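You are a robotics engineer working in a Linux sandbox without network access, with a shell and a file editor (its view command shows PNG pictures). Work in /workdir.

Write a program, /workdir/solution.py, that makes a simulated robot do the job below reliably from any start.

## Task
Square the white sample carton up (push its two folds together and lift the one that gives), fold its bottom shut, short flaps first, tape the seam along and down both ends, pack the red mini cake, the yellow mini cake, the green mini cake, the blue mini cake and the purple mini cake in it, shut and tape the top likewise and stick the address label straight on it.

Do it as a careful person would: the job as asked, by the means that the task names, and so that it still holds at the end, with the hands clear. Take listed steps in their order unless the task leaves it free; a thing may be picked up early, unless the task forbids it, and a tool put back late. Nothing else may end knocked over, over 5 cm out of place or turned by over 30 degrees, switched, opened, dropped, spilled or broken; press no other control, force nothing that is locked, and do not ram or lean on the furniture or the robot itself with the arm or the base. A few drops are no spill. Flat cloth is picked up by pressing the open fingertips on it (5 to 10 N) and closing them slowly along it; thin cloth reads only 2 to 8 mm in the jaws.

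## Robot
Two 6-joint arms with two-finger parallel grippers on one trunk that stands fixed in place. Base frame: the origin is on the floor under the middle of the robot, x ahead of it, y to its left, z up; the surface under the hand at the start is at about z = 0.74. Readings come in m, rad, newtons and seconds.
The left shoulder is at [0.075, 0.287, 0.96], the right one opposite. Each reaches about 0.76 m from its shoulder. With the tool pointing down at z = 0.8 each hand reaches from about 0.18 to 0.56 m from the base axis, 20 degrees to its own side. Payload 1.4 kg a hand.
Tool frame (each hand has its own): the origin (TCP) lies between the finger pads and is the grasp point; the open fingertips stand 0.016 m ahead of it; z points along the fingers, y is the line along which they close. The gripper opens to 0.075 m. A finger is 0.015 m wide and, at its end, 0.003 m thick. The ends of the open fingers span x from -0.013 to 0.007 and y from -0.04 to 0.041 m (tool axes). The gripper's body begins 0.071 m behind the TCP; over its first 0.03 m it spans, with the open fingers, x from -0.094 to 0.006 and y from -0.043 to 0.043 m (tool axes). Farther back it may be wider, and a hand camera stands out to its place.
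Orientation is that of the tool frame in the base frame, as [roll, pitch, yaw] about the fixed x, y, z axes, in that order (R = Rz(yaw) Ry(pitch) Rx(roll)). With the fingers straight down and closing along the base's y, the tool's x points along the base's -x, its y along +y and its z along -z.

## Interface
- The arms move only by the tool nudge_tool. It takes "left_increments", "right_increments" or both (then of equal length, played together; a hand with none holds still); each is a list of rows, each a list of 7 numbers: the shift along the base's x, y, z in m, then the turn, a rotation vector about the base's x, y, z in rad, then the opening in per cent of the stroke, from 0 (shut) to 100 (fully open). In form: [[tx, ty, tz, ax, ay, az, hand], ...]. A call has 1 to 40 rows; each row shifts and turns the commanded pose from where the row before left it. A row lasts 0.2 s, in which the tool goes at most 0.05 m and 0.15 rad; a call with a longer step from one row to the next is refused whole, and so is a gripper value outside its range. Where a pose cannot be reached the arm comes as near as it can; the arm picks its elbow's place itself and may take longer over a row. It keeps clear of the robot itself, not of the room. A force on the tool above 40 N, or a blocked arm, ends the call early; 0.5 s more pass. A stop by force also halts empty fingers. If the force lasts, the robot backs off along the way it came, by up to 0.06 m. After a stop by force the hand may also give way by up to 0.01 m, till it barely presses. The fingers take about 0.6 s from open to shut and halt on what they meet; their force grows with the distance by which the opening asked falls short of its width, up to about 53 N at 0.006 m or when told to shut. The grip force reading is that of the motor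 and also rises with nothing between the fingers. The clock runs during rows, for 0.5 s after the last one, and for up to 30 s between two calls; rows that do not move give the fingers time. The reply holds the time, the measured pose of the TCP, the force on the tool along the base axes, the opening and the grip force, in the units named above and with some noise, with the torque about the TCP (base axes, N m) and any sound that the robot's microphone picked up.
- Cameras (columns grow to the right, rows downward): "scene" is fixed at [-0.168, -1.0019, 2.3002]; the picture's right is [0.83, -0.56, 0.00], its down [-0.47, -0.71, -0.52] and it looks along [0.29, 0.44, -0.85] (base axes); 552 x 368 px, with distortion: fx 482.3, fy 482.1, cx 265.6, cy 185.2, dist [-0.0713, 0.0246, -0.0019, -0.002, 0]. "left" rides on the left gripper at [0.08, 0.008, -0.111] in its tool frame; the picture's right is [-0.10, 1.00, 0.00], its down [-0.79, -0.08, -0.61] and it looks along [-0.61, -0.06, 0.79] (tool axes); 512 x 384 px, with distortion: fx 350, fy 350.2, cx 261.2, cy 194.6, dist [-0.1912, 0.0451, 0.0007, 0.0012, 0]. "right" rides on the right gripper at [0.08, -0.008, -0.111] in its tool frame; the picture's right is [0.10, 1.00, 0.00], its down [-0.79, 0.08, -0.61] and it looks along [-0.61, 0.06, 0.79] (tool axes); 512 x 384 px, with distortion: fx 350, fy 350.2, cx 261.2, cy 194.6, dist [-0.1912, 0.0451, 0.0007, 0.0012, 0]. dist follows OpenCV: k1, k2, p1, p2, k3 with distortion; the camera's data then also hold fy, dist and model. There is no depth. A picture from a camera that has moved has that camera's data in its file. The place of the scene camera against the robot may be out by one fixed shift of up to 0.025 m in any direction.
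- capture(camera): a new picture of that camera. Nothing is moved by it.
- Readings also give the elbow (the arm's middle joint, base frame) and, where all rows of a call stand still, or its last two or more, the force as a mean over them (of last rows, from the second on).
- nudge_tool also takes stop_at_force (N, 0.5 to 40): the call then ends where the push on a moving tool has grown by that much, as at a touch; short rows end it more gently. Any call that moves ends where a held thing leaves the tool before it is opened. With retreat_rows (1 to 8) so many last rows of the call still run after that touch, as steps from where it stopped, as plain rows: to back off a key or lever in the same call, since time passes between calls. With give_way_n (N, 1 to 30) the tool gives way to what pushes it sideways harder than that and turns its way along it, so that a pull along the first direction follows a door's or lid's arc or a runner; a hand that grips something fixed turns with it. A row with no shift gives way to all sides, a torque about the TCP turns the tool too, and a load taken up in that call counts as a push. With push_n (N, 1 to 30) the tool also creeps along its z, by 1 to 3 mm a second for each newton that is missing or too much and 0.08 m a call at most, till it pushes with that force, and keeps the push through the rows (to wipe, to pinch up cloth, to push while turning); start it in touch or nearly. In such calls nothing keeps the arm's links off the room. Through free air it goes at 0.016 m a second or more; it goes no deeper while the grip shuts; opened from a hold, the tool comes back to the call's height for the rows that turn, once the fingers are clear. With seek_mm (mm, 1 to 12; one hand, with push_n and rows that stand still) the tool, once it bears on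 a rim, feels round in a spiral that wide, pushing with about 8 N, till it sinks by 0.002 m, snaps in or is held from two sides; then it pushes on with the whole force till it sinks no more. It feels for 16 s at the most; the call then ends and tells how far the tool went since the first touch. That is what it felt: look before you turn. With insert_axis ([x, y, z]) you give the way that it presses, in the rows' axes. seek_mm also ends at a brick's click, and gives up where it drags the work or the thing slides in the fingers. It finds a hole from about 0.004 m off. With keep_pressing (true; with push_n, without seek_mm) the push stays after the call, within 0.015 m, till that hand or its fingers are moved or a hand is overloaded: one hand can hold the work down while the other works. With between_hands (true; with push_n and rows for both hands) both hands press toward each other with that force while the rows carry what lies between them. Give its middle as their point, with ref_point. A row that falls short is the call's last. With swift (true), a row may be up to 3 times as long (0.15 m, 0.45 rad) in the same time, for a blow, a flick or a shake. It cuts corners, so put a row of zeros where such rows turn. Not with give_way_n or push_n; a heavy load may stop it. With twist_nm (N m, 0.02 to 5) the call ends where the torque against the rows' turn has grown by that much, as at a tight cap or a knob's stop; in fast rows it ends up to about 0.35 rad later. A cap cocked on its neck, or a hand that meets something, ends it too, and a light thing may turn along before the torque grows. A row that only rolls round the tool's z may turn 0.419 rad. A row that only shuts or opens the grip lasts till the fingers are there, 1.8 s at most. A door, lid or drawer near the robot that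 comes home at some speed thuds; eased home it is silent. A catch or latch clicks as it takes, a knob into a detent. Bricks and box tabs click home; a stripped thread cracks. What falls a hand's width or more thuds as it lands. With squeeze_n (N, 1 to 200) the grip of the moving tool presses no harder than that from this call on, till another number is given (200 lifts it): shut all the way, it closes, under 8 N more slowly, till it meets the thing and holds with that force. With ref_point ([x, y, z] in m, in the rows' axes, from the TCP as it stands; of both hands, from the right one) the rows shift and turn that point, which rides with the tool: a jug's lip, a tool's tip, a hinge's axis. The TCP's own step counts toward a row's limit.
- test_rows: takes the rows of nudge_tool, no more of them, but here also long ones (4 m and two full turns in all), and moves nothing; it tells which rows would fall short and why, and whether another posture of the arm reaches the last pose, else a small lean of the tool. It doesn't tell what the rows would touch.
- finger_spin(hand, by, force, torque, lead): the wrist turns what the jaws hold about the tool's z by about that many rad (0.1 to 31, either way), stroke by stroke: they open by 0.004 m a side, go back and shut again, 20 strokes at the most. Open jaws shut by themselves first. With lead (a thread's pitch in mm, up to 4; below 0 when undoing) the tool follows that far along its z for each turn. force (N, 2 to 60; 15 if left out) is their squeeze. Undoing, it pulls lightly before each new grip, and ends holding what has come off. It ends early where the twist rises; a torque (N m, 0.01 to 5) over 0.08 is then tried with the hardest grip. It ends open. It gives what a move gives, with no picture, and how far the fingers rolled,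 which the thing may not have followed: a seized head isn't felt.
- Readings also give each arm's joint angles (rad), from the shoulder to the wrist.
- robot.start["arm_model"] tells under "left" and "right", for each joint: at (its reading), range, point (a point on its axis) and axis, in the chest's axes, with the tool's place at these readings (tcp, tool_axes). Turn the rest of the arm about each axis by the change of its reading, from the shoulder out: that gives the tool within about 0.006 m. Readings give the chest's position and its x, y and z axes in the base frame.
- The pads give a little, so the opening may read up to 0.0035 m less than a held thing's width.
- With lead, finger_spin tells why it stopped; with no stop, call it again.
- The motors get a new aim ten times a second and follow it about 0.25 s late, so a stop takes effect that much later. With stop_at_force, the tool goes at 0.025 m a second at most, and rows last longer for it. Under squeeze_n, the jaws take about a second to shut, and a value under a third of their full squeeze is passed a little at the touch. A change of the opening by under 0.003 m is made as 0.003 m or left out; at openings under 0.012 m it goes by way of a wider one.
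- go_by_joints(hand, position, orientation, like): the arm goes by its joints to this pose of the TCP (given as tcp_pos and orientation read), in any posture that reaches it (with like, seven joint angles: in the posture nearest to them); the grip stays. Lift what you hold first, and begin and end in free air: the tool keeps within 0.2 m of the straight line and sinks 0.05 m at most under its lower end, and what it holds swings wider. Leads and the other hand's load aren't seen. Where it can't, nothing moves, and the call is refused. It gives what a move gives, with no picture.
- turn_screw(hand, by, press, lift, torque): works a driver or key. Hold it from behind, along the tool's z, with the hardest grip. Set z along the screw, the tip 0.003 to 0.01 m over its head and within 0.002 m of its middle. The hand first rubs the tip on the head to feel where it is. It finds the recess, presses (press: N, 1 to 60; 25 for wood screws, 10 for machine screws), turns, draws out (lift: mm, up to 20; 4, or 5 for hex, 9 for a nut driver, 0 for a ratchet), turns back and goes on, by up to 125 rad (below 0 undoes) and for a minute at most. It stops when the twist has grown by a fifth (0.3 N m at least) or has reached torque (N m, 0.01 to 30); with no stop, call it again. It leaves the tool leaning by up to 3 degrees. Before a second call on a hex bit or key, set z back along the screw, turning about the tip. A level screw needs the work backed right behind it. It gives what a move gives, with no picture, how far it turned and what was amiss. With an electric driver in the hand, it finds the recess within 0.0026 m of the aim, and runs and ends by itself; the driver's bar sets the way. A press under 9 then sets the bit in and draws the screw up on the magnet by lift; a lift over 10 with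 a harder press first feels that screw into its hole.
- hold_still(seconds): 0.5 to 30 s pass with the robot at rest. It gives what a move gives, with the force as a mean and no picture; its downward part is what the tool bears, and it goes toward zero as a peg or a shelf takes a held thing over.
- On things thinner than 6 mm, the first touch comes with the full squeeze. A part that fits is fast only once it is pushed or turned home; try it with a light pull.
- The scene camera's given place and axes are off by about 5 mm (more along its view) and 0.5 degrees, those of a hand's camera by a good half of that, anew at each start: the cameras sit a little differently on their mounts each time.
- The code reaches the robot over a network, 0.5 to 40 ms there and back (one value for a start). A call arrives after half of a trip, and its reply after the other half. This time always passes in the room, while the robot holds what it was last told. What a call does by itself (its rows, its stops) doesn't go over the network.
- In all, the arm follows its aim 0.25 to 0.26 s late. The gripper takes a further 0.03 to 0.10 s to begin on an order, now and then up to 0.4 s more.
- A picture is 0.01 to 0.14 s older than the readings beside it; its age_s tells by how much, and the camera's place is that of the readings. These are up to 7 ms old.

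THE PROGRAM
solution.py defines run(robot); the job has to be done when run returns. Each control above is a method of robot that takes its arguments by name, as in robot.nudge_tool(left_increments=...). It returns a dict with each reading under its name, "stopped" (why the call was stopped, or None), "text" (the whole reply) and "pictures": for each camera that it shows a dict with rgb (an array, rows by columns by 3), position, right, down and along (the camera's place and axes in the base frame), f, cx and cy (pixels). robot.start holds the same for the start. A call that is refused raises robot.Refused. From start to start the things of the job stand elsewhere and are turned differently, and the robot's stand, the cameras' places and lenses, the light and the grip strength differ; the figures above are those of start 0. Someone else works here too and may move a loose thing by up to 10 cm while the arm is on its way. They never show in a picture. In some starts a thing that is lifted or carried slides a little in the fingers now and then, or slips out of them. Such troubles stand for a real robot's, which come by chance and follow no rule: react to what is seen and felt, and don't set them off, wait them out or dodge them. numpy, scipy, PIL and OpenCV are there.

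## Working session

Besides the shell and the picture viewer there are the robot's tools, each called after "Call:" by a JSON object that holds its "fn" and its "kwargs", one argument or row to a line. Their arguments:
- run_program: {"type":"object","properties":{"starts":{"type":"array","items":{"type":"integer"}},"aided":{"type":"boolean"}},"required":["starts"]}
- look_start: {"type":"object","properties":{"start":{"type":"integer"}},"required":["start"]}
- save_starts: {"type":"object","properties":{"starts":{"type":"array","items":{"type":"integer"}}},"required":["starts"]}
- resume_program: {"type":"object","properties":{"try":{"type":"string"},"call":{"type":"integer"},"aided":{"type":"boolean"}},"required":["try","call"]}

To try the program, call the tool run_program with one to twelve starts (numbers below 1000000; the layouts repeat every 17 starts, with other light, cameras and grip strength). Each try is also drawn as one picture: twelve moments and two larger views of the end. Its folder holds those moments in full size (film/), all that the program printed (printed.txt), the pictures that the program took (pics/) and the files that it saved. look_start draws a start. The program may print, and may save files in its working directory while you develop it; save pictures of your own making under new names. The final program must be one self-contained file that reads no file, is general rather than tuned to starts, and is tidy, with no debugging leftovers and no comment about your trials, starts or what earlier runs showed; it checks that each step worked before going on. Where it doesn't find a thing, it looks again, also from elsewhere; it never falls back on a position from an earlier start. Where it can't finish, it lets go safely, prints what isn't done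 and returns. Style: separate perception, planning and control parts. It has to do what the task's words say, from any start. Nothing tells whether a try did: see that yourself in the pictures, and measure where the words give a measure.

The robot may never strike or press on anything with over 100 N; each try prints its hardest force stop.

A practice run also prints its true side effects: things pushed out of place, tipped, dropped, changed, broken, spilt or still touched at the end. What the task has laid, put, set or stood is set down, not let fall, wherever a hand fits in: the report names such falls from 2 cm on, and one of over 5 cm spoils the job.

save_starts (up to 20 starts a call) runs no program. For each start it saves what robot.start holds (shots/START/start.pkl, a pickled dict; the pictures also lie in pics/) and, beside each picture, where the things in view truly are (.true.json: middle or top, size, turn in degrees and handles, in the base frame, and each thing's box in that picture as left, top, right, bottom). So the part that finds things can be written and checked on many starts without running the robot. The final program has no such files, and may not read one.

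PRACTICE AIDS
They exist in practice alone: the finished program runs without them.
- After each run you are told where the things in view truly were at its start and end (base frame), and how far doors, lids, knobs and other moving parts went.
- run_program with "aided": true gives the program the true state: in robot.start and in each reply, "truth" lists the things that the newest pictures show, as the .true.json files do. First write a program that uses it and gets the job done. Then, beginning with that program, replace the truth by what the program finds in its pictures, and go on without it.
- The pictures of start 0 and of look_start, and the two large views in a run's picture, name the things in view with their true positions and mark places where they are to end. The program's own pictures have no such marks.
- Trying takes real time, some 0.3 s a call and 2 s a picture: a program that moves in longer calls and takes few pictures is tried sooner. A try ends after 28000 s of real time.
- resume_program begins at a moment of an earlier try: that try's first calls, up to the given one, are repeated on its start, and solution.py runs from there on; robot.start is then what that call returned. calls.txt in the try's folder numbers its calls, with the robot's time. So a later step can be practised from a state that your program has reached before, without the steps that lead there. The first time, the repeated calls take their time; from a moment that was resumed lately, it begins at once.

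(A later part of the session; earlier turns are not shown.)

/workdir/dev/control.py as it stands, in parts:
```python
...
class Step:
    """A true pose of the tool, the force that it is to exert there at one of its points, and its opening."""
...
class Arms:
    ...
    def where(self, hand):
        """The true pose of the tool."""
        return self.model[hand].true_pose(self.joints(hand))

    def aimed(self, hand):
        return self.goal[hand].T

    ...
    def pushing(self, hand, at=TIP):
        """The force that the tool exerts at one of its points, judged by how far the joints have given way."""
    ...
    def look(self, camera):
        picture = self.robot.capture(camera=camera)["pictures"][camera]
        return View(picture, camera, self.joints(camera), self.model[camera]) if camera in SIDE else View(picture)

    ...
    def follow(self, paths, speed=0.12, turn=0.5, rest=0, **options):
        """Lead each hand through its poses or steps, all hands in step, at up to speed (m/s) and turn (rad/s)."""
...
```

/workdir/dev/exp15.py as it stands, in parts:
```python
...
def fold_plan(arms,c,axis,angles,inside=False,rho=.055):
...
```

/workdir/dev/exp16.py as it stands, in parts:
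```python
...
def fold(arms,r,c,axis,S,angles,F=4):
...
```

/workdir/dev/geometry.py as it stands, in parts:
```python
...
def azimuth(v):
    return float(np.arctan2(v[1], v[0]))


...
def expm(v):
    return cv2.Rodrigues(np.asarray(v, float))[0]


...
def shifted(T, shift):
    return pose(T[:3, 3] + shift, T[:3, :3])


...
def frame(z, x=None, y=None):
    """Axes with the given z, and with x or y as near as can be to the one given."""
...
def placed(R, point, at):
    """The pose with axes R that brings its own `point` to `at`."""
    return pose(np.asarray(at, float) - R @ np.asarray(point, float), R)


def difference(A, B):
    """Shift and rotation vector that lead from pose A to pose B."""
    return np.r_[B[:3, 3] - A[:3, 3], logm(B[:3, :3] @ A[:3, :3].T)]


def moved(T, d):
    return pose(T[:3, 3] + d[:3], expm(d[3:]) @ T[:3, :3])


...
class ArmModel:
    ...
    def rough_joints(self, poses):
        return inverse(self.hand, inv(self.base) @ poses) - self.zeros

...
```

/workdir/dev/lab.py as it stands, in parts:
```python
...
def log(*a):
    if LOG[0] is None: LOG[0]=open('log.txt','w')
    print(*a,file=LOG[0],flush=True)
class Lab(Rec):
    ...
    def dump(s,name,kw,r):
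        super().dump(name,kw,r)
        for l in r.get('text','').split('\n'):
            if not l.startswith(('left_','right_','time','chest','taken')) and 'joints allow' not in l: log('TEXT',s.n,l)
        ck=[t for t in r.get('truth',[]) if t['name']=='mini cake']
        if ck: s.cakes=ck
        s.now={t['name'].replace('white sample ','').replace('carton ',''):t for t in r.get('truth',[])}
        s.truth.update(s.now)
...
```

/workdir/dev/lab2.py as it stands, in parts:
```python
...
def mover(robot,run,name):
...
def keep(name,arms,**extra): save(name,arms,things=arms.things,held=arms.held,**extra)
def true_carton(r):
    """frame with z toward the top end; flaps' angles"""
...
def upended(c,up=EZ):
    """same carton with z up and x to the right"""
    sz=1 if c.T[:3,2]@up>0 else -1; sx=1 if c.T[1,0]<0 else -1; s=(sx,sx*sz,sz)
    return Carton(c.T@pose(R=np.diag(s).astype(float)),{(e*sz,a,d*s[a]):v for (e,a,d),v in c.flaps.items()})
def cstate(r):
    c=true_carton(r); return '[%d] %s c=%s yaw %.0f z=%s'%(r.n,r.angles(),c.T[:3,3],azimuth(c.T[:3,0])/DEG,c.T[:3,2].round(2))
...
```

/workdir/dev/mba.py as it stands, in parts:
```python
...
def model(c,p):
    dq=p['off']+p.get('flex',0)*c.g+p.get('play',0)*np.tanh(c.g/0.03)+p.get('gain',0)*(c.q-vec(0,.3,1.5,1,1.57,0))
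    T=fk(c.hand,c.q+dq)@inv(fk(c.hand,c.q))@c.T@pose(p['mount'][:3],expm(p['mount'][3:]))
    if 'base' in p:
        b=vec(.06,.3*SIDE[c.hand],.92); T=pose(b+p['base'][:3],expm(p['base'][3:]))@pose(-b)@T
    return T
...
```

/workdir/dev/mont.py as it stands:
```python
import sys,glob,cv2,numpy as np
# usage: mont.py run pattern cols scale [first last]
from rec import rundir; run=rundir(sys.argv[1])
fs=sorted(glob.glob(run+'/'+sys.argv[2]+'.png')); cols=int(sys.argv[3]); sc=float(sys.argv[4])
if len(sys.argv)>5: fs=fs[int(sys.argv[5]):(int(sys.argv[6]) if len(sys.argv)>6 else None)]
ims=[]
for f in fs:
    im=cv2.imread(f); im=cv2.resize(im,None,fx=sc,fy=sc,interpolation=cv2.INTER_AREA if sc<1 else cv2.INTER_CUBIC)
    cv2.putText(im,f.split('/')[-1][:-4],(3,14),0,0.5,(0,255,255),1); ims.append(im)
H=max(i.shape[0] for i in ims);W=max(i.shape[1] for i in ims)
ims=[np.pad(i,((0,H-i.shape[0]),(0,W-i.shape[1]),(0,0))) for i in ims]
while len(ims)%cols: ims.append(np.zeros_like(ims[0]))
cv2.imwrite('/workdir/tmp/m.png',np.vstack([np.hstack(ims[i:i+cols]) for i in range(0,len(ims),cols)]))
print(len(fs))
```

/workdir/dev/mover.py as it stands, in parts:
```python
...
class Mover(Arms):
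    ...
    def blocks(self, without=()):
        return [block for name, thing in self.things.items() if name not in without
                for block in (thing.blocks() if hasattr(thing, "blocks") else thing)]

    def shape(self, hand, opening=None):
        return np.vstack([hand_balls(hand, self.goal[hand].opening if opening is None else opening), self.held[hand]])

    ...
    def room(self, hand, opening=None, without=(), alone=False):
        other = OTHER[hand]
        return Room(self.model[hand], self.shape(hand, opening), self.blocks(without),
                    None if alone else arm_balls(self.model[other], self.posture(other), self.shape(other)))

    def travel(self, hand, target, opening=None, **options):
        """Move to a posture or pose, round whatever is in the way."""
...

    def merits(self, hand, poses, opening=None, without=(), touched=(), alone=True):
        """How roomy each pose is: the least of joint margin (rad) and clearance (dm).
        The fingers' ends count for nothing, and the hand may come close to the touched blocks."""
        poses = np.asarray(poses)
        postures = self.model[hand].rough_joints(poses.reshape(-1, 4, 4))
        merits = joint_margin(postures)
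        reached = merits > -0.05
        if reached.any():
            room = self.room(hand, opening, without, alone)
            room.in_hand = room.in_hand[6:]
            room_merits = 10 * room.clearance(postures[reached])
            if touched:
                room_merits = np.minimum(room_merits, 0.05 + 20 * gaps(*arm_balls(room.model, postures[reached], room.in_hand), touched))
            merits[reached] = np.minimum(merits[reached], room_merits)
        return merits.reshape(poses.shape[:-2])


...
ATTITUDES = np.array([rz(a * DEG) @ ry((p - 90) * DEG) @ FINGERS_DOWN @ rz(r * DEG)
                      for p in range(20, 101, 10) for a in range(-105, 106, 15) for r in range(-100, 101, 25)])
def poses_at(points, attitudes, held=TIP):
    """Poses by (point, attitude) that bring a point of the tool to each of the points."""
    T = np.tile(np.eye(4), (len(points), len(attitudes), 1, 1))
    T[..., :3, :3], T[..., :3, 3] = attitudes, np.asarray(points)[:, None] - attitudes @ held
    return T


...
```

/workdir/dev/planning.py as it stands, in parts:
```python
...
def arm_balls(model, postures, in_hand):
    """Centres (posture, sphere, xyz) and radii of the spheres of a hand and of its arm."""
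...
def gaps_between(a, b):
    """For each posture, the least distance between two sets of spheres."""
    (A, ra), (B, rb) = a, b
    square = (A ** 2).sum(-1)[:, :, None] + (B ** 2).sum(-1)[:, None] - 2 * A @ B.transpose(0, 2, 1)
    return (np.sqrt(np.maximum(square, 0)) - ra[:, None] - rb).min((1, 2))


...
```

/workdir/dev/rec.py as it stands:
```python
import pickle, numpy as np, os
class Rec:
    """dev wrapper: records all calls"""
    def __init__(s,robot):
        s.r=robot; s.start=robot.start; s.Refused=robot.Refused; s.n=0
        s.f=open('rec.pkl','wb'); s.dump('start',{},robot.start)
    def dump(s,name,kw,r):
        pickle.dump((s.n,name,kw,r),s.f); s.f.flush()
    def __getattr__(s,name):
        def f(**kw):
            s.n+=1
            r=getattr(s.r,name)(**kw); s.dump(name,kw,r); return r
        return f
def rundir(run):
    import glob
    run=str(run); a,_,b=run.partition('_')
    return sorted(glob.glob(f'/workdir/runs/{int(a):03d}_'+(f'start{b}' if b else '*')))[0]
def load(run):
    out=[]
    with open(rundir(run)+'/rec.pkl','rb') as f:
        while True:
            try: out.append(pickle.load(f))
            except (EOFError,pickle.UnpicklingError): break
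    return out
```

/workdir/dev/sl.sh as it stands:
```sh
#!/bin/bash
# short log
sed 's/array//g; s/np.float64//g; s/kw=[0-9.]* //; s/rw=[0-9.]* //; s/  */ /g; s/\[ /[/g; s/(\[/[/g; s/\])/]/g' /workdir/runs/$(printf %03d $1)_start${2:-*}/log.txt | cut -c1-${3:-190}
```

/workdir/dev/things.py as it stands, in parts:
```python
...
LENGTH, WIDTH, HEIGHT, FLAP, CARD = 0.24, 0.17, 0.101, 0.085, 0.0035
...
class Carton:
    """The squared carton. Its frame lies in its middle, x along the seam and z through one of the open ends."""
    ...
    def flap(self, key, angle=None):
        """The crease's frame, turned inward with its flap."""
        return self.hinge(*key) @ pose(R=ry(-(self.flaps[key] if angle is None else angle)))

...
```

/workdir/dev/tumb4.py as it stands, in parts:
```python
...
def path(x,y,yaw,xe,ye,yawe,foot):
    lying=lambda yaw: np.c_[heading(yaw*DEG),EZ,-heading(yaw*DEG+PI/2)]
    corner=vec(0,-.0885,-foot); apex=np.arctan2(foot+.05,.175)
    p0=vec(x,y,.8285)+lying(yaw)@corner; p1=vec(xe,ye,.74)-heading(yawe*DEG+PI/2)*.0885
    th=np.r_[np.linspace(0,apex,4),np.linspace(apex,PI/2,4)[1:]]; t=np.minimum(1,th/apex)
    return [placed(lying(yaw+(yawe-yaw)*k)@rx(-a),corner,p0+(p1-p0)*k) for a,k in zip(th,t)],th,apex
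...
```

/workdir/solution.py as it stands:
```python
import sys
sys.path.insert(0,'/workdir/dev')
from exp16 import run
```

View /workdir/tmp/m.png

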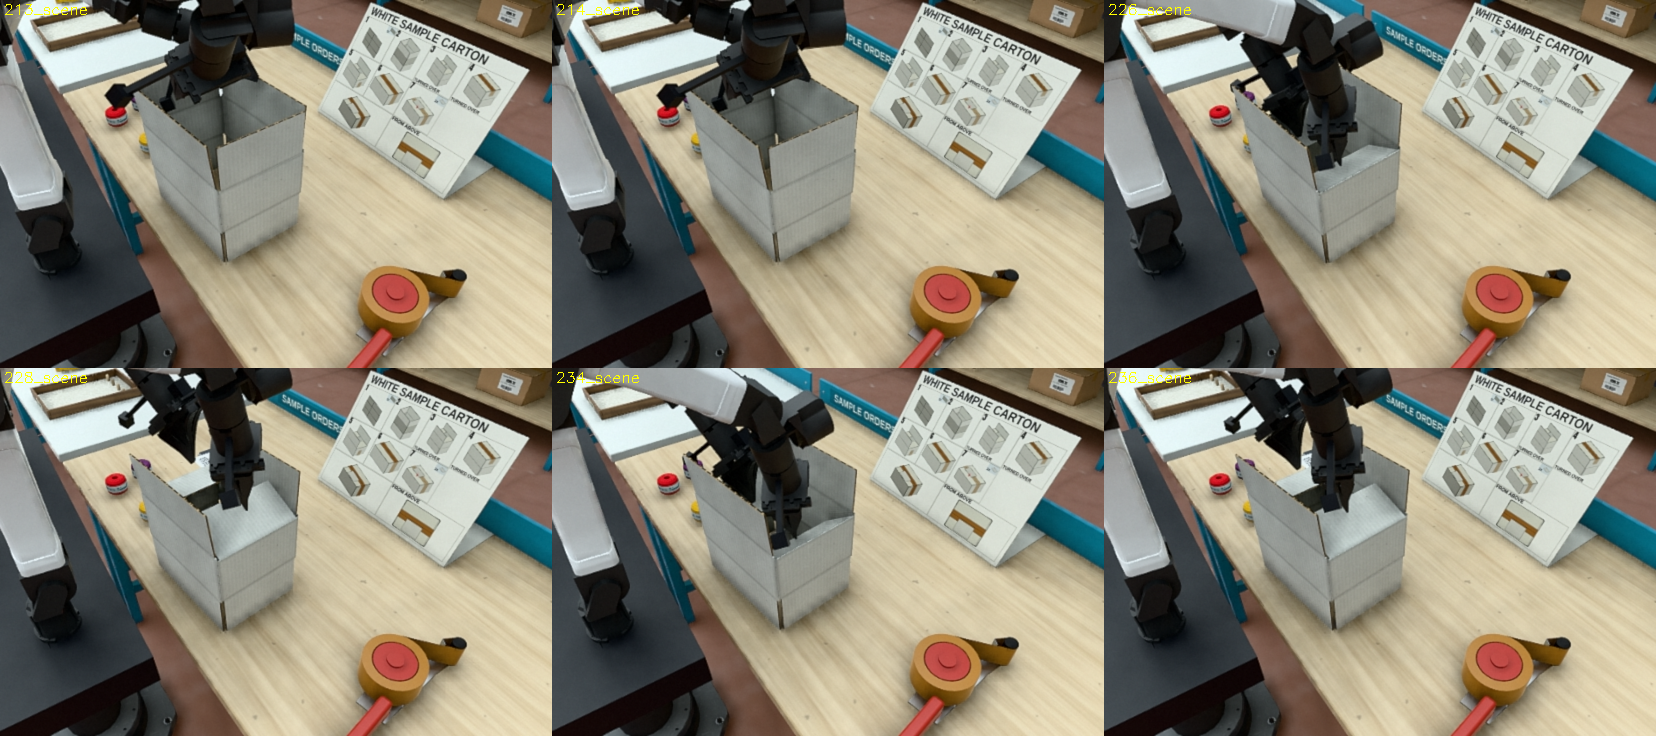

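```bash
cd /workdir/dev && cat > exp17.py <<'EOF'
from exp16 import *
def hold_pose(arms,c,x,z,hand='left',opening=STROKE,pitches=range(0,50,5)):
    """open fingers astride the seam"""
    up=c.T[:3,2]; u=c.T[:3,0]; v=c.T[:3,1]
    A=np.array([expm(u*b*DEG)@frame(-up*np.cos(p*DEG)+u*np.sin(p*DEG),y=f*v) for p in pitches for f in (1,-1) for b in (0,)])
    P=poses_at([c.at(x,0,HEIGHT/2+CARD+k) for k in z],A)
    m=arms.merits(hand,P,opening,('carton',)).min(0); log('hold',m.reshape(-1,2).T)
    k=np.argmax(np.minimum(m,.3)+.001*np.arange(len(m)))
    return P[:,k]
def run(robot):
    r,arms,_=mover(robot,'32_3','short'); arms.look('scene')
    c=arms.things['carton']=upended(true_carton(r)); log(cstate(r))
    def show(tag,look=False):
        if look: arms.look('scene')
        log(tag,cstate(r),[arms.pushing(h).round(1) for h in SIDE])
    def sweep(S,a,b,speed=.06): return arms.follow({h:[S(h,x) for x in np.linspace(a,b,5)] for h in SIDE},speed=speed)
    arms.follow({h:[shifted(arms.aimed(h),.03*EZ+.02*SIDE[h]*EY)] for h in SIDE})
    S=fold_plan(arms,c,1,(-15,30,70,110),rho=.06)
    for h in ('right','left'): arms.travel(h,S(h,-25),0)
    sweep(S,-25,-5); show('near',1)
    fold(arms,r,c,1,S,(-5,15,35,55,75,90,90)); show('top',1)
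    sweep(S,90,35); show('back',1)
    fold(arms,r,c,1,S,(35,70,90,100,110,120,120)); show('top',1)
    sweep(S,120,40); show('back',1); 
    arms.follow({h:[shifted(arms.aimed(h),.03*EZ+.02*SIDE[h]*EY)] for h in SIDE})
    c=arms.things['carton']=upended(true_carton(r)); keep('long',arms)
    arms.travel('right',PARK['right'],.05)
    P=hold_pose(arms,c,-.06,(.07,0))
    arms.travel('left',P[0],STROKE); arms.go('left',Step(P[1],-6*EZ),speed=.04); show('held',1)
    keep('hold',arms)
EOF
python dry.py exp17 32_3 202; cut -c1-200 ../tmp/dry/log.txt | grep -v '^[0-9]'; sed -i 's/from exp[0-9]* /from exp17 /' ../solution.py; cat ../solution.py
```

```text
ck long 227
ck hold 231
dry ok, 27 s
TEXT 203 
[203] kbf=-1.4 kw=91.4 fbf=-4.6 lbf=79.0 ltf=1.2 lw=88.6 rbf=70.2 rw=88.6 c=[ 0.383 -0.242  0.876] yaw -81 z=[-0.  0. -1.]
TEXT 204 
fold 0.06514680194737746 [(np.float64(0.013980215866676159), array([ 0.224, -0.837, -0.5  ]), array([-0.129,  0.483, -0.866])), (np.float64(0.49768564494033685), array([ 0.5  ,  0.   , -0.866]), array
TEXT 205 
TEXT 206 
TEXT 207 
TEXT 208 
near [208] kbf=-1.4 kw=91.4 fbf=-4.6 lbf=79.0 ltf=1.2 lw=88.6 rbf=70.2 rw=88.6 c=[ 0.383 -0.242  0.876] yaw -81 z=[-0.  0. -1.] [array([-0.8,  1.6,  1.2]), array([-1.9, -0.8,  4.3])]
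TEXT 209 
TEXT 210 
TEXT 211 
TEXT 212 
TEXT 213 
TEXT 214 
TEXT 215 
top [215] kbf=-1.4 kw=91.4 fbf=-4.6 lbf=79.0 ltf=1.2 lw=88.6 rbf=70.2 rw=88.6 c=[ 0.383 -0.242  0.876] yaw -81 z=[-0.  0. -1.] [array([-1.1,  2.5,  1.8]), array([-2. , -0.7,  4.6])]
TEXT 216 
TEXT 217 
back [217] kbf=-1.4 kw=91.4 fbf=-4.6 lbf=79.0 ltf=1.2 lw=88.6 rbf=70.2 rw=88.6 c=[ 0.383 -0.242  0.876] yaw -81 z=[-0.  0. -1.] [array([-0.9,  2. ,  1.3]), array([-1.8, -0.7,  3.9])]
TEXT 218 
TEXT 219 
TEXT 220 
TEXT 221 
TEXT 222 
TEXT 223 
TEXT 224 
top [224] kbf=-1.4 kw=91.4 fbf=-4.6 lbf=79.0 ltf=1.2 lw=88.6 rbf=70.2 rw=88.6 c=[ 0.383 -0.242  0.876] yaw -81 z=[-0.  0. -1.] [array([-1.3,  2.8,  2. ]), array([-2.4, -0.8,  5.3])]
TEXT 225 
TEXT 226 
back [226] kbf=-1.4 kw=91.4 fbf=-4.6 lbf=79.0 ltf=1.2 lw=88.6 rbf=70.2 rw=88.6 c=[ 0.383 -0.242  0.876] yaw -81 z=[-0.  0. -1.] [array([-0.9,  2. ,  1.3]), array([-1.8, -0.7,  3.9])]
TEXT 227 
ck long 227
TEXT 228 
hold [[-1.451 -1.283 -1.112 -0.94  -0.768 -0.601 -0.499 -0.399  0.07   0.269]
 [-0.785 -0.614 -0.594 -0.59  -0.589 -0.592 -0.599 -0.611 -0.628 -0.651]]
TEXT 229 
TEXT 230 
TEXT 231 
held [231] kbf=-1.4 kw=91.4 fbf=-4.6 lbf=79.0 ltf=1.2 lw=88.6 rbf=70.2 rw=88.6 c=[ 0.383 -0.242  0.876] yaw -81 z=[-0.  0. -1.] [array([-0.5,  1.4,  2. ]), array([-1.4,  1. ,  4.5])]
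ck hold 231
import sys
sys.path.insert(0,'/workdir/dev')
from exp17 import run
```

Call:
{"fn": "resume_program", "kwargs": {
  "try": "032_start3",
  "call": 202,
  "aided": true
}}

```text
start 3: the program ran to its end; ended at 259 s after 29 calls; force stops 0; side effects: so carton left bottom is still touched; so carton back bottom is still touched; picture: runs/033_start3/film.png
truly, at the start (base frame, m): white sample carton middle [0.372, -0.214, 0.742], turned -88.0 degrees; mini cake middle [0.294, 0.19, 0.76], turned 18.0 degrees; white sample carton inside top [0.327, -0.216, 0.828], turned -88.0 degrees; mini cake middle [0.327, 0.031, 0.76], turned -106.0 degrees; mini cake middle [0.42, -0.016, 0.76], turned -171.0 degrees; mini cake middle [0.541, -0.087, 0.76], turned 9.0 degrees; mini cake middle [0.376, 0.221, 0.76], turned -108.0 degrees; address label middle [0.537, 0.071, 0.815], turned -88.0 degrees; white sample carton left bottom flap middle [0.28, -0.183, 0.749], turned to 0.0 degrees (shut 90.0, open 0.0); white sample carton left wall middle [0.37, -0.179, 0.749], turned to 2.0 degrees (shut 90.0, open 0.0); white sample carton front bottom flap middle [0.278, -0.218, 0.742], turned to 0.0 degrees (shut 90.0, open 0.0); white sample carton left top flap middle [0.46, -0.175, 0.749], turned to 0.0 degrees (shut 90.0, open 0.0); white sample carton front top flap middle [0.465, -0.21, 0.742], turned to 0.0 degrees (shut 90.0, open 0.0); white sample carton back bottom flap middle [0.285, -0.388, 0.752], turned to 0.0 degrees (shut 90.0, open 0.0); white sample carton back wall middle [0.379, -0.384, 0.752], turned to 178.0 degrees (shut 90.0, open 0.0); white sample carton right bottom flap middle [0.29, -0.423, 0.745],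 turned to -0.0 degrees (shut 90.0, open 0.0)
truly, at the end (base frame, m): white sample carton middle [0.306, -0.382, 0.876], turned -34.0 degrees; mini cake middle [0.294, 0.19, 0.76], turned 18.0 degrees; white sample carton inside top [0.356, -0.311, 0.921], turned -34.0 degrees; mini cake middle [0.376, 0.221, 0.76], turned -108.0 degrees; white sample carton back bottom flap middle [0.404, -0.243, 0.97], turned to 4.8 degrees (shut 90.0, open 0.0); white sample carton left bottom flap middle [0.291, -0.267, 0.917], turned to 97.9 degrees (shut 90.0, open 0.0); white sample carton back wall middle [0.406, -0.24, 0.876], turned to 90.6 degrees (shut 90.0, open 0.0); white sample carton left wall middle [0.256, -0.242, 0.876], turned to 89.4 degrees (shut 90.0, open 0.0); white sample carton front bottom flap middle [0.307, -0.381, 0.97], turned to 1.3 degrees (shut 90.0, open 0.0); white sample carton back top flap middle [0.404, -0.243, 0.783], turned to 4.6 degrees (shut 90.0, open 0.0); white sample carton left top flap middle [0.255, -0.242, 0.786], turned to -0.9 degrees (shut 90.0, open 0.0); white sample carton right bottom flap middle [0.424, -0.357, 0.938], turned to 69.7 degrees (shut 90.0, open 0.0); white sample carton right wall middle [0.457, -0.38, 0.876], turned to 89.4 degrees (shut 90.0, open 0.0); white sample carton front top flap middle [0.306, -0.383, 0.783], turned to -1.5 degrees (shut 90.0, open 0.0); white sample carton right top flap middle [0.456, -0.379, 0.786], turned to 1.4 degrees (shut 90.0, open 0.0); label feeder middle [0.563, 0.072, 0.777], turned -88.0 degrees
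truly, parts that move: white sample carton left bottom flap turns from 90 (shut) to 0 (open) degrees: 0 at the start, -0.2 to 144.3 on the way, 97.9 at the end; white sample carton left wall turns from 90 (shut) to 0 (open) degrees: 2 at the start, 2 to 91 on the way, 89.4 at the end; white sample carton front bottom flap turns from 90 (shut) to 0 (open) degrees: 0 at the start, -7.4 to 9.5 on the way, 1.3 at the end; white sample carton left top flap turns from 90 (shut) to 0 (open) degrees: 0 at the start, -0.9 to 1.3 on the way, -0.9 at the end; white sample carton front top flap turns from 90 (shut) to 0 (open) degrees: 0 at the start, -16.9 to 1.6 on the way, -1.5 at the end; white sample carton back bottom flap turns from 90 (shut) to 0 (open) degrees: 0 at the start, -10.2 to 9.5 on the way, 4.8 at the end; white sample carton back wall turns from 90 (shut) to 0 (open) degrees: 178 at the start, 89 to 178 on the way, 90.6 at the end; white sample carton right bottom flap turns from 90 (shut) to 0 (open) degrees: -0 at the start, -0.6 to 127.3 on the way, 69.7 at the end
ck long 227
ck hold 231
```

```bash
cd /workdir/dev && ./sl.sh 33 3 230; python mont.py 33_3 'pics/*scene' 3 1
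```

```text
[203] kbf=-1.4 fbf=-4.6 ftf=0.2 lbf=79.0 ltf=1.2 lw=88.6 rbf=70.2 c=[0.383 -0.242 0.876] yaw -81 z=[-0. 0. -1.]
fold 0.06635493145783945 [((0.015307001376497618), [0.224, -0.837, -0.5 ], [-0.129, 0.483, -0.866]), ((0.4951722994369207), [0.5 , 0. , -0.866], [-0.785, 0.423, -0.453])]
near [208] kbf=1.8 ktf=0.7 fbf=-0.8 ftf=0.5 lbf=78.9 ltf=1.2 lw=88.2 rbf=70.1 c=[0.379 -0.242 0.876] yaw -81 z=[-0. 0. -1.] [[-1. , -0.1, -0.2], [-0.3, 0. , 2.9]]
15 [209] kbf=6.8 fbf=7.3 ftf=0.5 lbf=78.9 ltf=1.2 lw=89.8 rbf=70.4 c=[0.382 -0.241 0.876] yaw -76 z=[-0. 0. -1.] [(-8, 59, 8), (-2, 52, 9)] [[-4.9, -2. , -0.6], [-4. , -1.4, 1.9]]
35 [210] kbf=5.9 ktf=0.8 fbf=8.6 ftf=-0.3 lbf=78.9 ltf=1.2 lw=89.4 rbf=70.5 c=[0.389 -0.241 0.876] yaw -72 z=[-0. 0. -1.] [(-13, 62, 11), (9, 49, 10)] [[-8.2, -2. , 0.1], [-9.7, -2. , 1.4]]
55 [211] kbf=5.5 ktf=3.9 fbf=9.3 ftf=-3.2 lbf=78.9 ltf=1.2 lw=89.3 rbf=70.7 c=[0.396 -0.238 0.876] yaw -70 z=[-0. 0. -1.] [(-17, 65, 14), (20, 47, 10)] [[-12.7, -2. , 2.8], [-16. , -2. , 1.4]]
75 [212] kbf=5.8 ktf=5.2 fbf=9.5 ftf=-4.5 lbf=78.9 ltf=1.2 lw=89.3 rbf=71.1 c=[0.403 -0.238 0.876] yaw -68 z=[-0. 0. -1.] [(-20, 63, 15), (31, 24, 16)] [[-16., -2., 3.], [-16., -2., 3.]]
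TEXT 213 stops so far: 1
TEXT 213 stopped in row 3 (left hand): the arm was blocked (hand on something outside); the commanded pose is now the measured one
90 [213] kbf=2.7 ktf=1.8 fbf=4.4 ftf=0.3 lbf=78.8 ltf=1.2 lw=88.5 rbf=70.5 c=[0.42 -0.235 0.876] yaw -65 z=[-0. 0. -1.] [(-30, 92, 17), (57, 19, 21)] [[-0.1, -0.3, -0.1], [0. , 0. , -0.1]]
TEXT 214 stops so far: 1
90 [214] kbf=5.5 ktf=5.3 fbf=9.3 ftf=-2.9 lbf=78.9 ltf=1.2 lw=89.3 rbf=70.8 c=[0.426 -0.233 0.876] yaw -66 z=[-0. 0. -1.] [(-23, 85, 10), (76, 34, 16)] [[-5., -2., 3.], [-9.7, -2. , 3. ]]
top [215] kbf=5.5 ktf=5.3 fbf=9.3 ftf=-2.9 lbf=78.9 lw=89.3 rbf=70.8 c=[0.426 -0.233 0.876] yaw -66 z=[0. -0. -1.] [[-7., -6., -5.], [6.9, 3.9, -9.7]]
TEXT 216 stops so far: 1
back [217] kbf=8.4 ktf=-1.1 fbf=6.1 ftf=1.6 lbf=78.9 lw=90.3 rbf=71.0 c=[0.407 -0.238 0.876] yaw -68 z=[0. -0. -1.] [[-2. , -4.4, -2.2], [-0.5, 0.4, 7.9]]
TEXT 218 stops so far: 1
70 [218] kbf=8.6 ktf=8.3 fbf=6.5 ftf=-7.8 lbf=78.9 lw=90.3 rbf=71.1 c=[0.42 -0.233 0.876] yaw -68 z=[-0. -0. -1.] [(-17, 77, 8), (45, 40, 0)] [[-9.1, -2. , 3. ], [-15. , -0.3, 3. ]]
TEXT 219 stops so far: 1
90 [219] kbf=9.4 ktf=18.3 fbf=6.1 ftf=-16.9 lbf=78.8 lw=90.5 rbf=71.5 rtf=0.1 c=[0.434 -0.228 0.873] yaw -68 z=[-0. -0. -1.] [(-27, 74, 9), (82, 34, 2)] [[-12., -2., 3.], [-16. , -0.7, 3. ]]
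TEXT 220 stops so far: 2
TEXT 220 stopped in row 2 (left hand): the arm was blocked (hand on something outside); the commanded pose is now the measured one
100 [220] kbf=5.2 ktf=6.6 fbf=6.9 ftf=-2.8 lbf=78.8 lw=89.3 rbf=70.9 rtf=1.4 c=[0.44 -0.231 0.876] yaw -69 z=[-0. -0. -1.] [(-33, 100, 10), (89, 35, 5)] [[-0.2, -0.4, -0.2], [0., -0., -0.]]
TEXT 221 stops so far: 2
110 [221] kbf=6.9 ktf=8.7 fbf=8.3 ftf=-4.9 lbf=78.8 lw=89.7 rbf=71.2 rtf=1.4 c=[0.444 -0.23 0.876] yaw -69 z=[-0. -0. -1.] [(-31, 94, 3), (94, 45, 3)] [[-0.8, 0.4, 3. ], [-9.7, -1. , 3. ]]
TEXT 222 stops so far: 2
120 [222] kbf=7.0 ktf=12.0 fbf=8.4 ftf=-8.2 lbf=78.8 lw=89.7 rbf=71.4 rtf=1.4 c=[0.449 -0.229 0.875] yaw -69 z=[-0. -0. -1.] [(-33, 94, 3), (102, 52, 2)] [[-0.9, -2. , 3. ], [-16. , -1.7, 3. ]]
TEXT 223 stops so far: 2
120 [223] kbf=7.7 ktf=12.1 fbf=7.8 ftf=-8.2 lbf=78.8 lw=89.9 rbf=71.6 rtf=1.4 c=[0.449 -0.23 0.875] yaw -69 z=[-0.01 -0. -1. ] [(-33, 92, 1), (129, 41, 4)] [[-0.7, -2. , 3. ], [-16., -2., 3.]]
top [224] kbf=7.7 ktf=12.1 fbf=7.8 ftf=-8.2 lbf=78.8 lw=89.9 rbf=71.6 rtf=1.4 c=[0.449 -0.23 0.875] yaw -69 z=[-0.01 -0. -1. ] [[-11.3, -5.5, -7.7], [-0.1, 2.5, -24.1]]
TEXT 225 stops so far: 2
back [226] kbf=9.5 ktf=3.2 fbf=5.9 ftf=-0.9 lbf=78.7 lw=90.5 rbf=72.1 rtf=1.4 c=[0.408 -0.242 0.876] yaw -68 z=[0. -0. -1.] [[-2.8, -2.9, -2.3], [1.4, 0.9, 6.1]]
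TEXT 227 stops so far: 2
ck long 227
TEXT 228 stops so far: 2
hold [[-1.57 -1.384 -1.196 -1.006 -0.816 -0.627 -0.508 -0.398 0.094 0.293]
 [-0.979 -0.987 -0.995 -1.003 -1.013 -1.023 -1.034 -1.045 -1.108 -1.108]]
TEXT 229 stops so far: 2
TEXT 230 stops so far: 2
held [231] kbf=4.8 ktf=4.6 fbf=1.3 ftf=-1.5 lbf=97.9 ltf=-0.9 lw=89.4 rbf=69.7 rtf=1.4 c=[0.356 -0.311 0.876] yaw -35 z=[0. 0. -1.] [[3.3, 1.4, -3.6], [-0.5, 0.3, 3.1]]
ck hold 231
7
```

View /workdir/tmp/m.png

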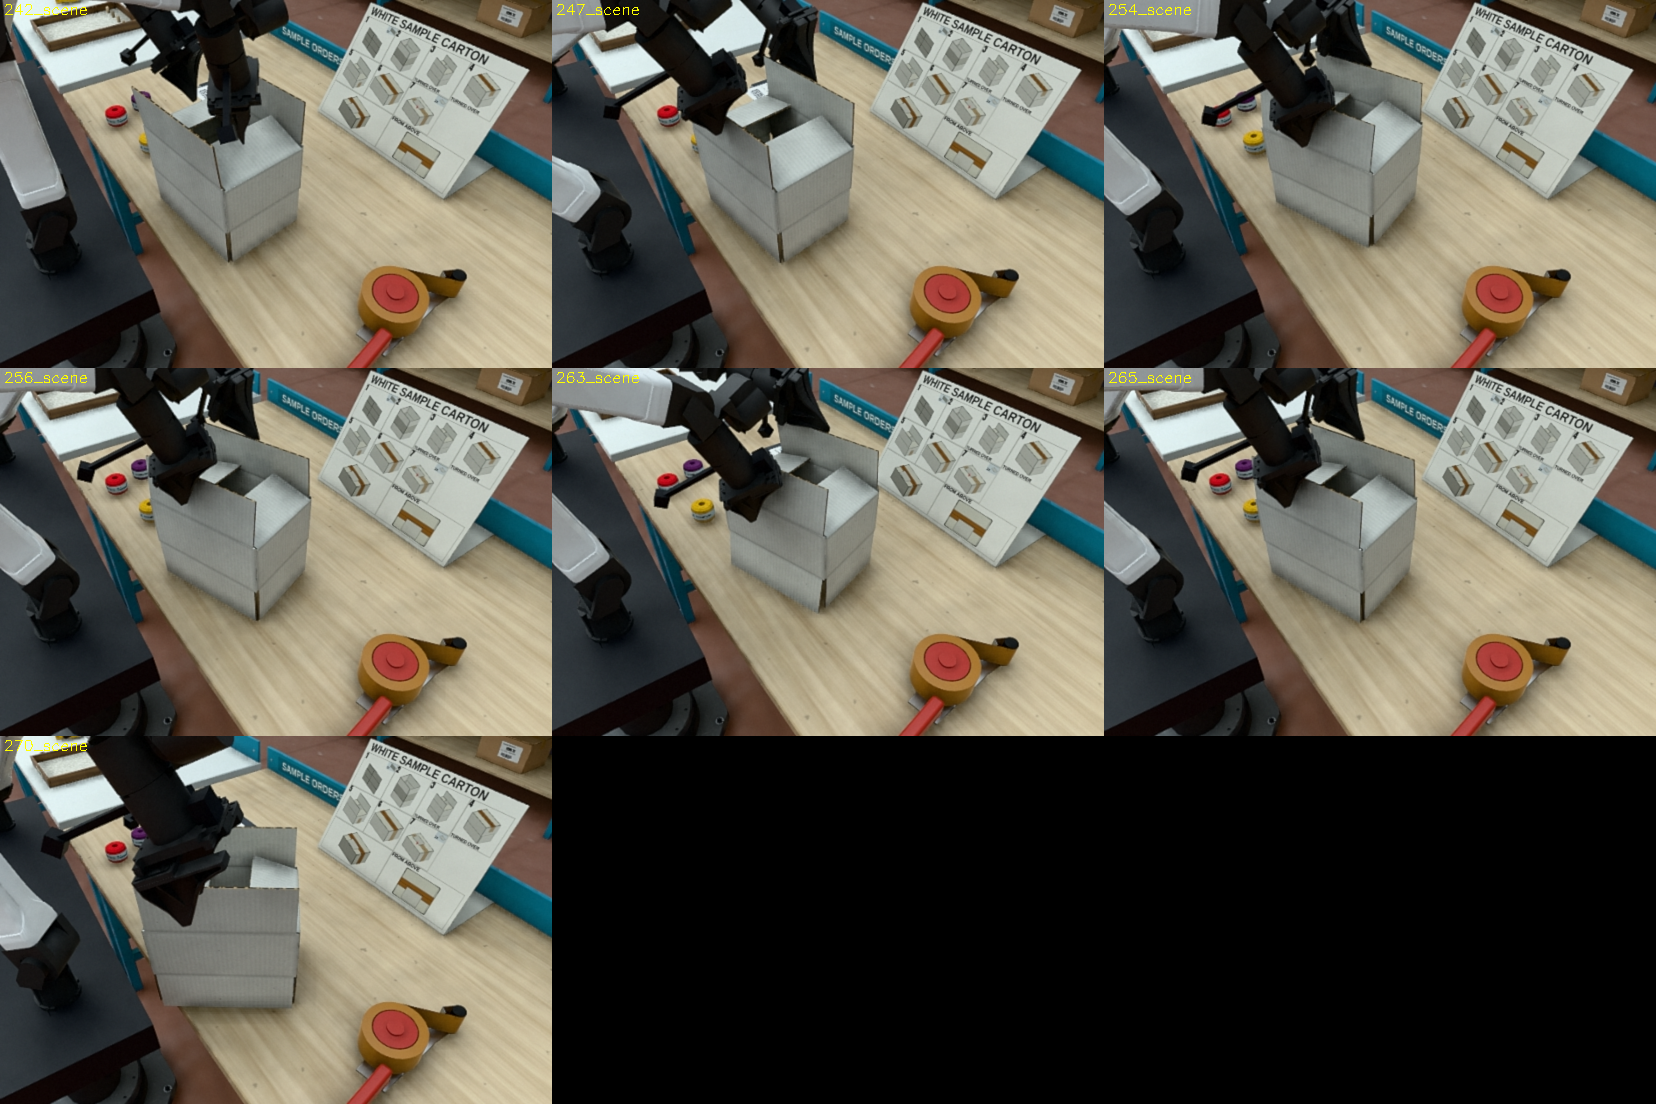

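```bash
cd /workdir
cd dev; cat layouts.py; python layouts.py; ls ../tmp | head -50
```

```text
from lab import *
import glob
def truth(s):
    d={}; cakes={}
    for f in glob.glob(f'/workdir/shots/{s}/pics/*.true.json'):
        j=json.load(open(f)); j=j if isinstance(j,list) else j.get('things',j)
        for t in j:
            if t['name']=='mini cake': cakes[tuple(t['centre'])]=t
            else: d[t['name'].replace('white sample ','').replace('carton ','')]=t
    return d,list(cakes.values())
if __name__=='__main__':
  ims=[]
  for s in range(17):
    st=pickle.load(open(f'/workdir/shots/{s}/start.pkl','rb')); v=View(st['pictures']['scene'])
    step=.004; g=plane_grid(pose((0,0,.745)),(0,1.0),(-.9,.5),step); im=v.sample(v.rgb,v.project(g)).copy()
    px=lambda p:(int((p[1]+.9)/step),int(p[0]/step))
    d,ck=truth(s)
    for k in np.arange(0,1,.1): cv2.line(im,px((k,-.9)),px((k,-.87)),(0,0,0)); cv2.line(im,px((k,-.01)),px((k,.01)),(0,0,0))
    for n in ('label feeder','red tape gun','carton'):
        if n in d:
            t=d[n]; a=heading(t['yaw']*DEG); b=cross(EZ,a); c=vec(*t['centre']); L,W=t['size'][:2]
            if n=='carton': c=c+.085*a; L,W=.41,.27
            cv2.polylines(im,[np.array([px(c+i*L/2*a+j*W/2*b) for i,j in ((1,1),(1,-1),(-1,-1),(-1,1))])],1,(255,0,255))
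    for t in ck: cv2.circle(im,px(t['centre']),7,(0,0,255))
    for y in (.3,-.3): cv2.circle(im,px((.06,y)),5,(0,255,0),-1)
    im=im[::-1,::-1,::-1].copy(); cv2.putText(im,str(s),(3,16),0,.6,(0,255,255),2); ims.append(im)
  ims+=[ims[0]*0]*3
  cv2.imwrite('../tmp/m.png',np.vstack([np.hstack(ims[i:i+5]) for i in range(0,20,5)]))
ba_5_3.pkl
ba_5_4.pkl
board.png
dry
m.png
m1.png
mask.png
o5_3.png
o5_4.png
scenes0.png
scenes1.png
sfm_5_3.pkl
sfm_5_4.pkl
```

View /workdir/tmp/m.png

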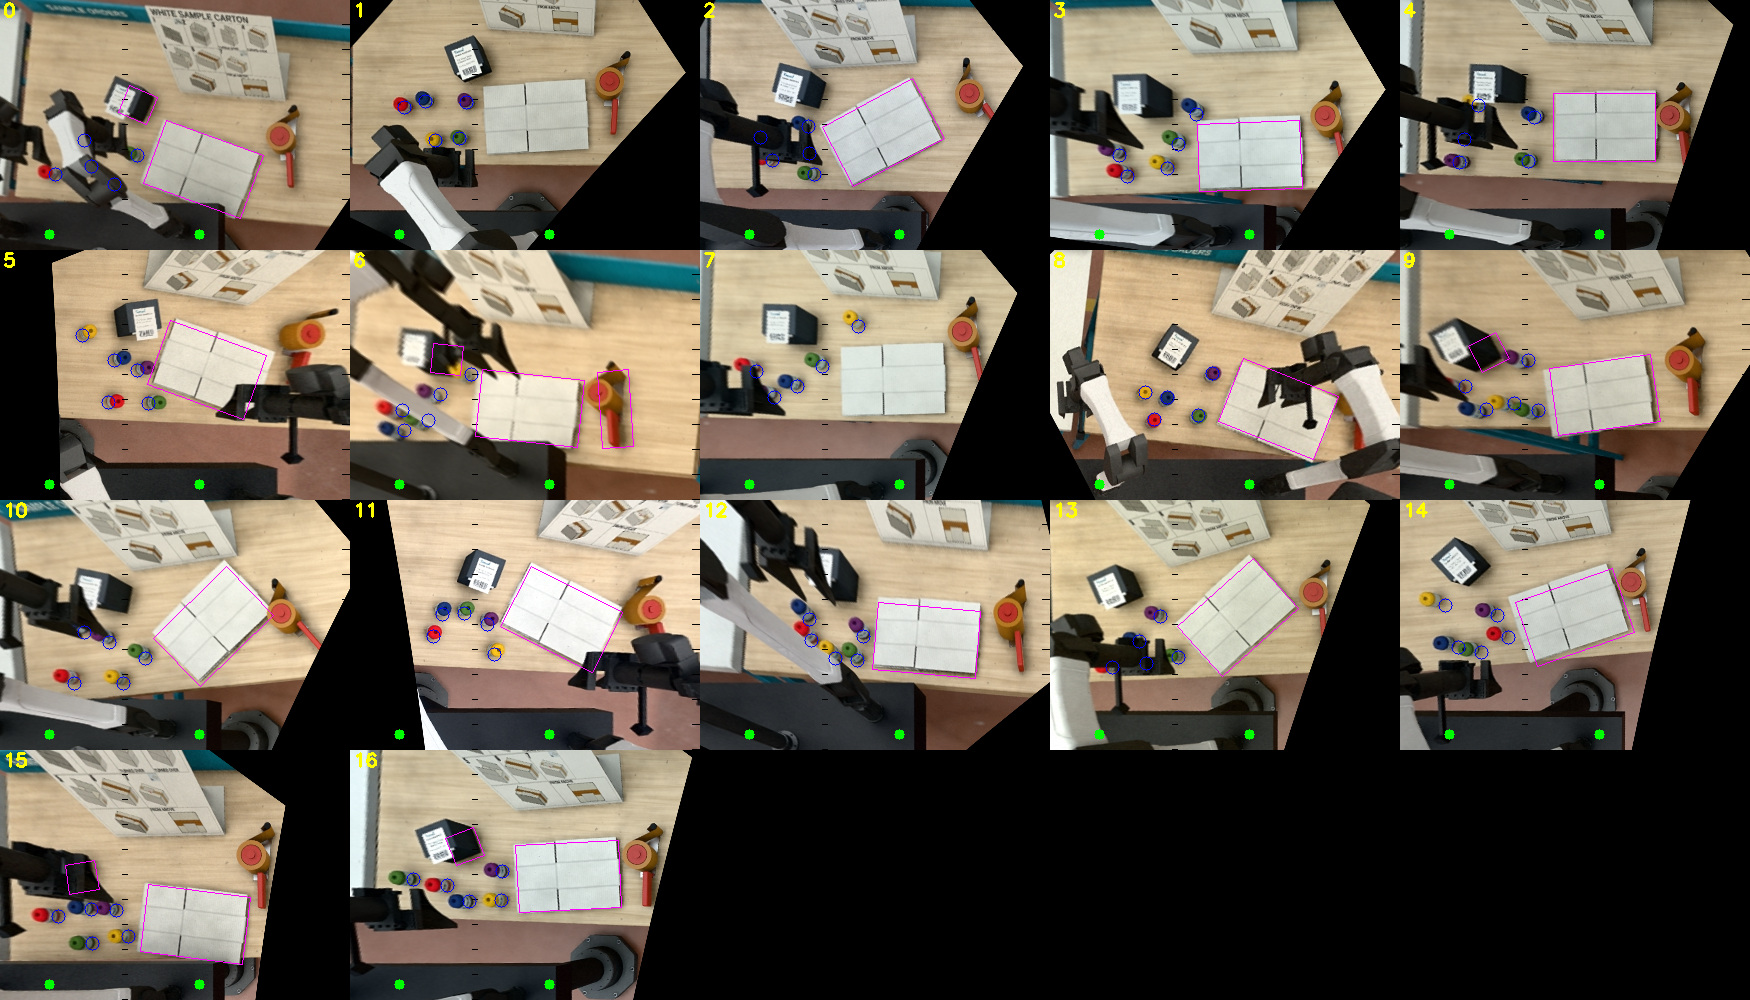

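```bash
cd /workdir/dev && cat >> mover.py <<'EOF'


def smoothest(poses, merits, turn=0.45, stiffness=0.3):
    """One of the poses, given by (waypoint, choice), at each waypoint: roomy ones, with small turns between them."""
    good = [np.argsort(-row)[:400] for row in merits]
    total, came_from = 0, []
    for k, chosen in enumerate(good):
        if k:
            trace = poses[k][chosen, :3, :3].reshape(-1, 9) @ poses[k - 1][good[k - 1], :3, :3].reshape(-1, 9).T
            angle = np.arccos(np.clip((trace - 1) / 2, -1, 1))
            options = total + np.where(angle > turn, 1e9, stiffness * angle ** 2)
            came_from.append(options.argmin(1))
            total = options.min(1)
        total = total + np.exp(-np.clip(merits[k][chosen], -0.5, 0.5) / 0.06)
    picks = [int(total.argmin())]
    for back in came_from[::-1]:
        picks.insert(0, back[picks[0]])
    picks = [chosen[pick] for chosen, pick in zip(good, picks)]
    return [row[k] for row, k in zip(poses, picks)], min(row[k] for row, k in zip(merits, picks)) - 9 * (total.min() > 1e8)


def smoothest_pair(arms, poses, merits, opening, **options):
    """Paths for both hands that also keep them clear of each other."""
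    def spheres(hand, T):
        return arm_balls(arms.model[hand], arms.model[hand].rough_joints(T), arms.shape(hand, opening[hand]))

    def beside(hand, path):
        rows = np.array(merits[hand])
        for row, choices, T in zip(rows, poses[hand], path):
            fit = row > -0.1
            if fit.any():
                row[fit] = np.minimum(row[fit], 0.05 + 12 * gaps_between(spheres(hand, choices[fit]), spheres(OTHER[hand], T)))
        return smoothest(poses[hand], rows, **options)

    results = []
    for hand in SIDE:
        paths, worth = {hand: smoothest(poses[hand], merits[hand], **options)[0]}, {}
        for _ in range(3):
            hand = OTHER[hand]
            paths[hand], worth[hand] = beside(hand, paths[OTHER[hand]])
        results.append((paths, min(worth.values())))
    return max(results, key=lambda result: result[1])
EOF
cat > exp18.py <<'EOF'
from exp17 import *
def att(T):
    z=T[:3,2]; a=azimuth(z); p=np.arcsin(-z[2]); R=(rz(a)@ry(p-PI/2)@FINGERS_DOWN).T@T[:3,:3]
    return tuple(round(x/DEG) for x in (a,p,azimuth(R[:,0])))
def along(path,knots):
    def f(a):
        t=np.interp(a,knots,range(len(knots))); k=min(int(t),len(knots)-2)
        return moved(path[k],difference(path[k],path[k+1])*(t-k))
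    return f
def fold_plan2(arms,c,axis,angles,rhos,sides=None):
    sides=sides or ({'left':-1,'right':1} if axis==0 else {'left':1,'right':-1})
    pt=lambda h,a: tf(c.flap((1,axis,sides[h]),a*DEG),(CARD+.003,0,np.interp(a,angles,rhos)))
    poses={h:poses_at([pt(h,a) for a in angles],ATTITUDES) for h in SIDE}; merits={h:[] for h in SIDE}
    for k,a in enumerate(angles):
        b=Carton(c.T,{**c.flaps,(1,axis,1):a*DEG,(1,axis,-1):a*DEG}).blocks()
        for h in SIDE: merits[h].append(arms.merits(h,poses[h][k],0,('carton',),b))
    P,m=smoothest_pair(arms,poses,merits,{h:0 for h in SIDE}); log('fold',m,[[att(T) for T in P[h]] for h in SIDE],[np.max(merits[h],1) for h in SIDE])
    f={h:along(P[h],angles) for h in SIDE}
    return lambda h,a,up=0: placed(f[h](a)[:3,:3],TIP,pt(h,a)+up*EZ)
def run(robot):
    r,arms,_=mover(robot,'32_3','short'); arms.look('scene')
    c=arms.things['carton']=upended(true_carton(r)); log(cstate(r))
    def show(tag,look=False):
        if look: arms.look('scene')
        log(tag,cstate(r),[arms.pushing(h).round(1) for h in SIDE])
    def sweep(S,a,b,speed=.06): return arms.follow({h:[S(h,x) for x in np.linspace(a,b,9)] for h in SIDE},speed=speed)
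    S=fold_plan2(arms,c,0,(50,90,120,145,165),(.06,.06,.055,.05,.05))
    arms.follow({h:[S(h,50)] for h in SIDE})
    fold(arms,r,c,0,S,(50,90,120,135,150,160,170,170),F=2); show('top',1)
    sweep(S,170,50); show('back',1)
    c=arms.things['carton']=upended(true_carton(r)); keep('over',arms)
    if min(c.flaps[1,0,1],c.flaps[1,0,-1])<80*DEG: return
    arms.follow({h:[shifted(arms.aimed(h),.03*EZ+.02*SIDE[h]*EY)] for h in SIDE})
    S=fold_plan2(arms,c,1,(-25,0,30,60,90,120),[.06]*6)
    for h in ('right','left'): arms.travel(h,S(h,-25),0)
    sweep(S,-25,-5); show('near',1)
    fold(arms,r,c,1,S,(-5,10,25,40)); show('40',1)
    if min(c.flaps[1,1,1] for c in [upended(true_carton(r))])<15*DEG: return
    fold(arms,r,c,1,S,(40,55,75,90,90)); show('top',1)
    sweep(S,90,35); show('back',1)
    fold(arms,r,c,1,S,(35,70,90,100,110,120,120)); show('top',1)
    sweep(S,120,40); show('back',1); 
    arms.follow({h:[shifted(arms.aimed(h),.03*EZ+.02*SIDE[h]*EY)] for h in SIDE})
    c=arms.things['carton']=upended(true_carton(r)); keep('long',arms)
EOF
sed -i "s/if not l.startswith(('left_','right_','time','chest','taken'))/if l and not l.startswith(('left_','right_','time','chest','taken','stops so far'))/" lab.py
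time python dry.py exp18 32_3 202; cut -c1-400 ../tmp/dry/log.txt | grep '^fold'; sed -i 's/from exp[0-9]* /from exp18 /' ../solution.py
```

```text
ck over 214
dry ok, 12 s
fold 0.20178769738818259 [[(-75, 40, 0), (-75, 40, 0), (-75, 40, 0), (-75, 20, 0), (-75, 20, 0)], [(15, 80, -75), (15, 80, -75), (15, 80, -75), (15, 80, -75), (15, 80, -75)]] [array([0.923, 0.631, 0.434, 0.254, 0.543]), array([0.686, 0.605, 0.614, 0.652, 0.44 ])]
real	0m1.195s
user	0m1.510s
sys	0m0.132s
```

```bash
cd /workdir/dev && python - <<'EOF'
s=open('mover.py').read()
s=s.replace("without=(), touched=(), alone=True):","without=(), touched=(), alone=True, ends=6):")
s=s.replace("""            room.in_hand = room.in_hand[6:]
""","""            room.in_hand = room.in_hand[ends:]
""")
open('mover.py','w').write(s)
EOF
sed -i "s/('carton',),b))/('carton',),b,ends=2))/" exp18.py
time python dry.py exp18 32_3 202; cut -c1-400 ../tmp/dry/log.txt | grep '^fold'
```

```text
ck over 214
dry ok, 11 s
fold 0.040418524382021946 [[(-45, 50, 0), (-45, 50, 0), (-45, 60, 0), (-15, 60, 25), (0, 60, 25)], [(60, 70, 0), (60, 80, 0), (60, 80, 0), (15, 80, -50), (-45, 80, -100)]] [array([0.338, 0.287, 0.215, 0.129, 0.04 ]), array([0.328, 0.338, 0.337, 0.295, 0.212])]
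real	0m1.086s
user	0m1.466s
sys	0m0.080s
```

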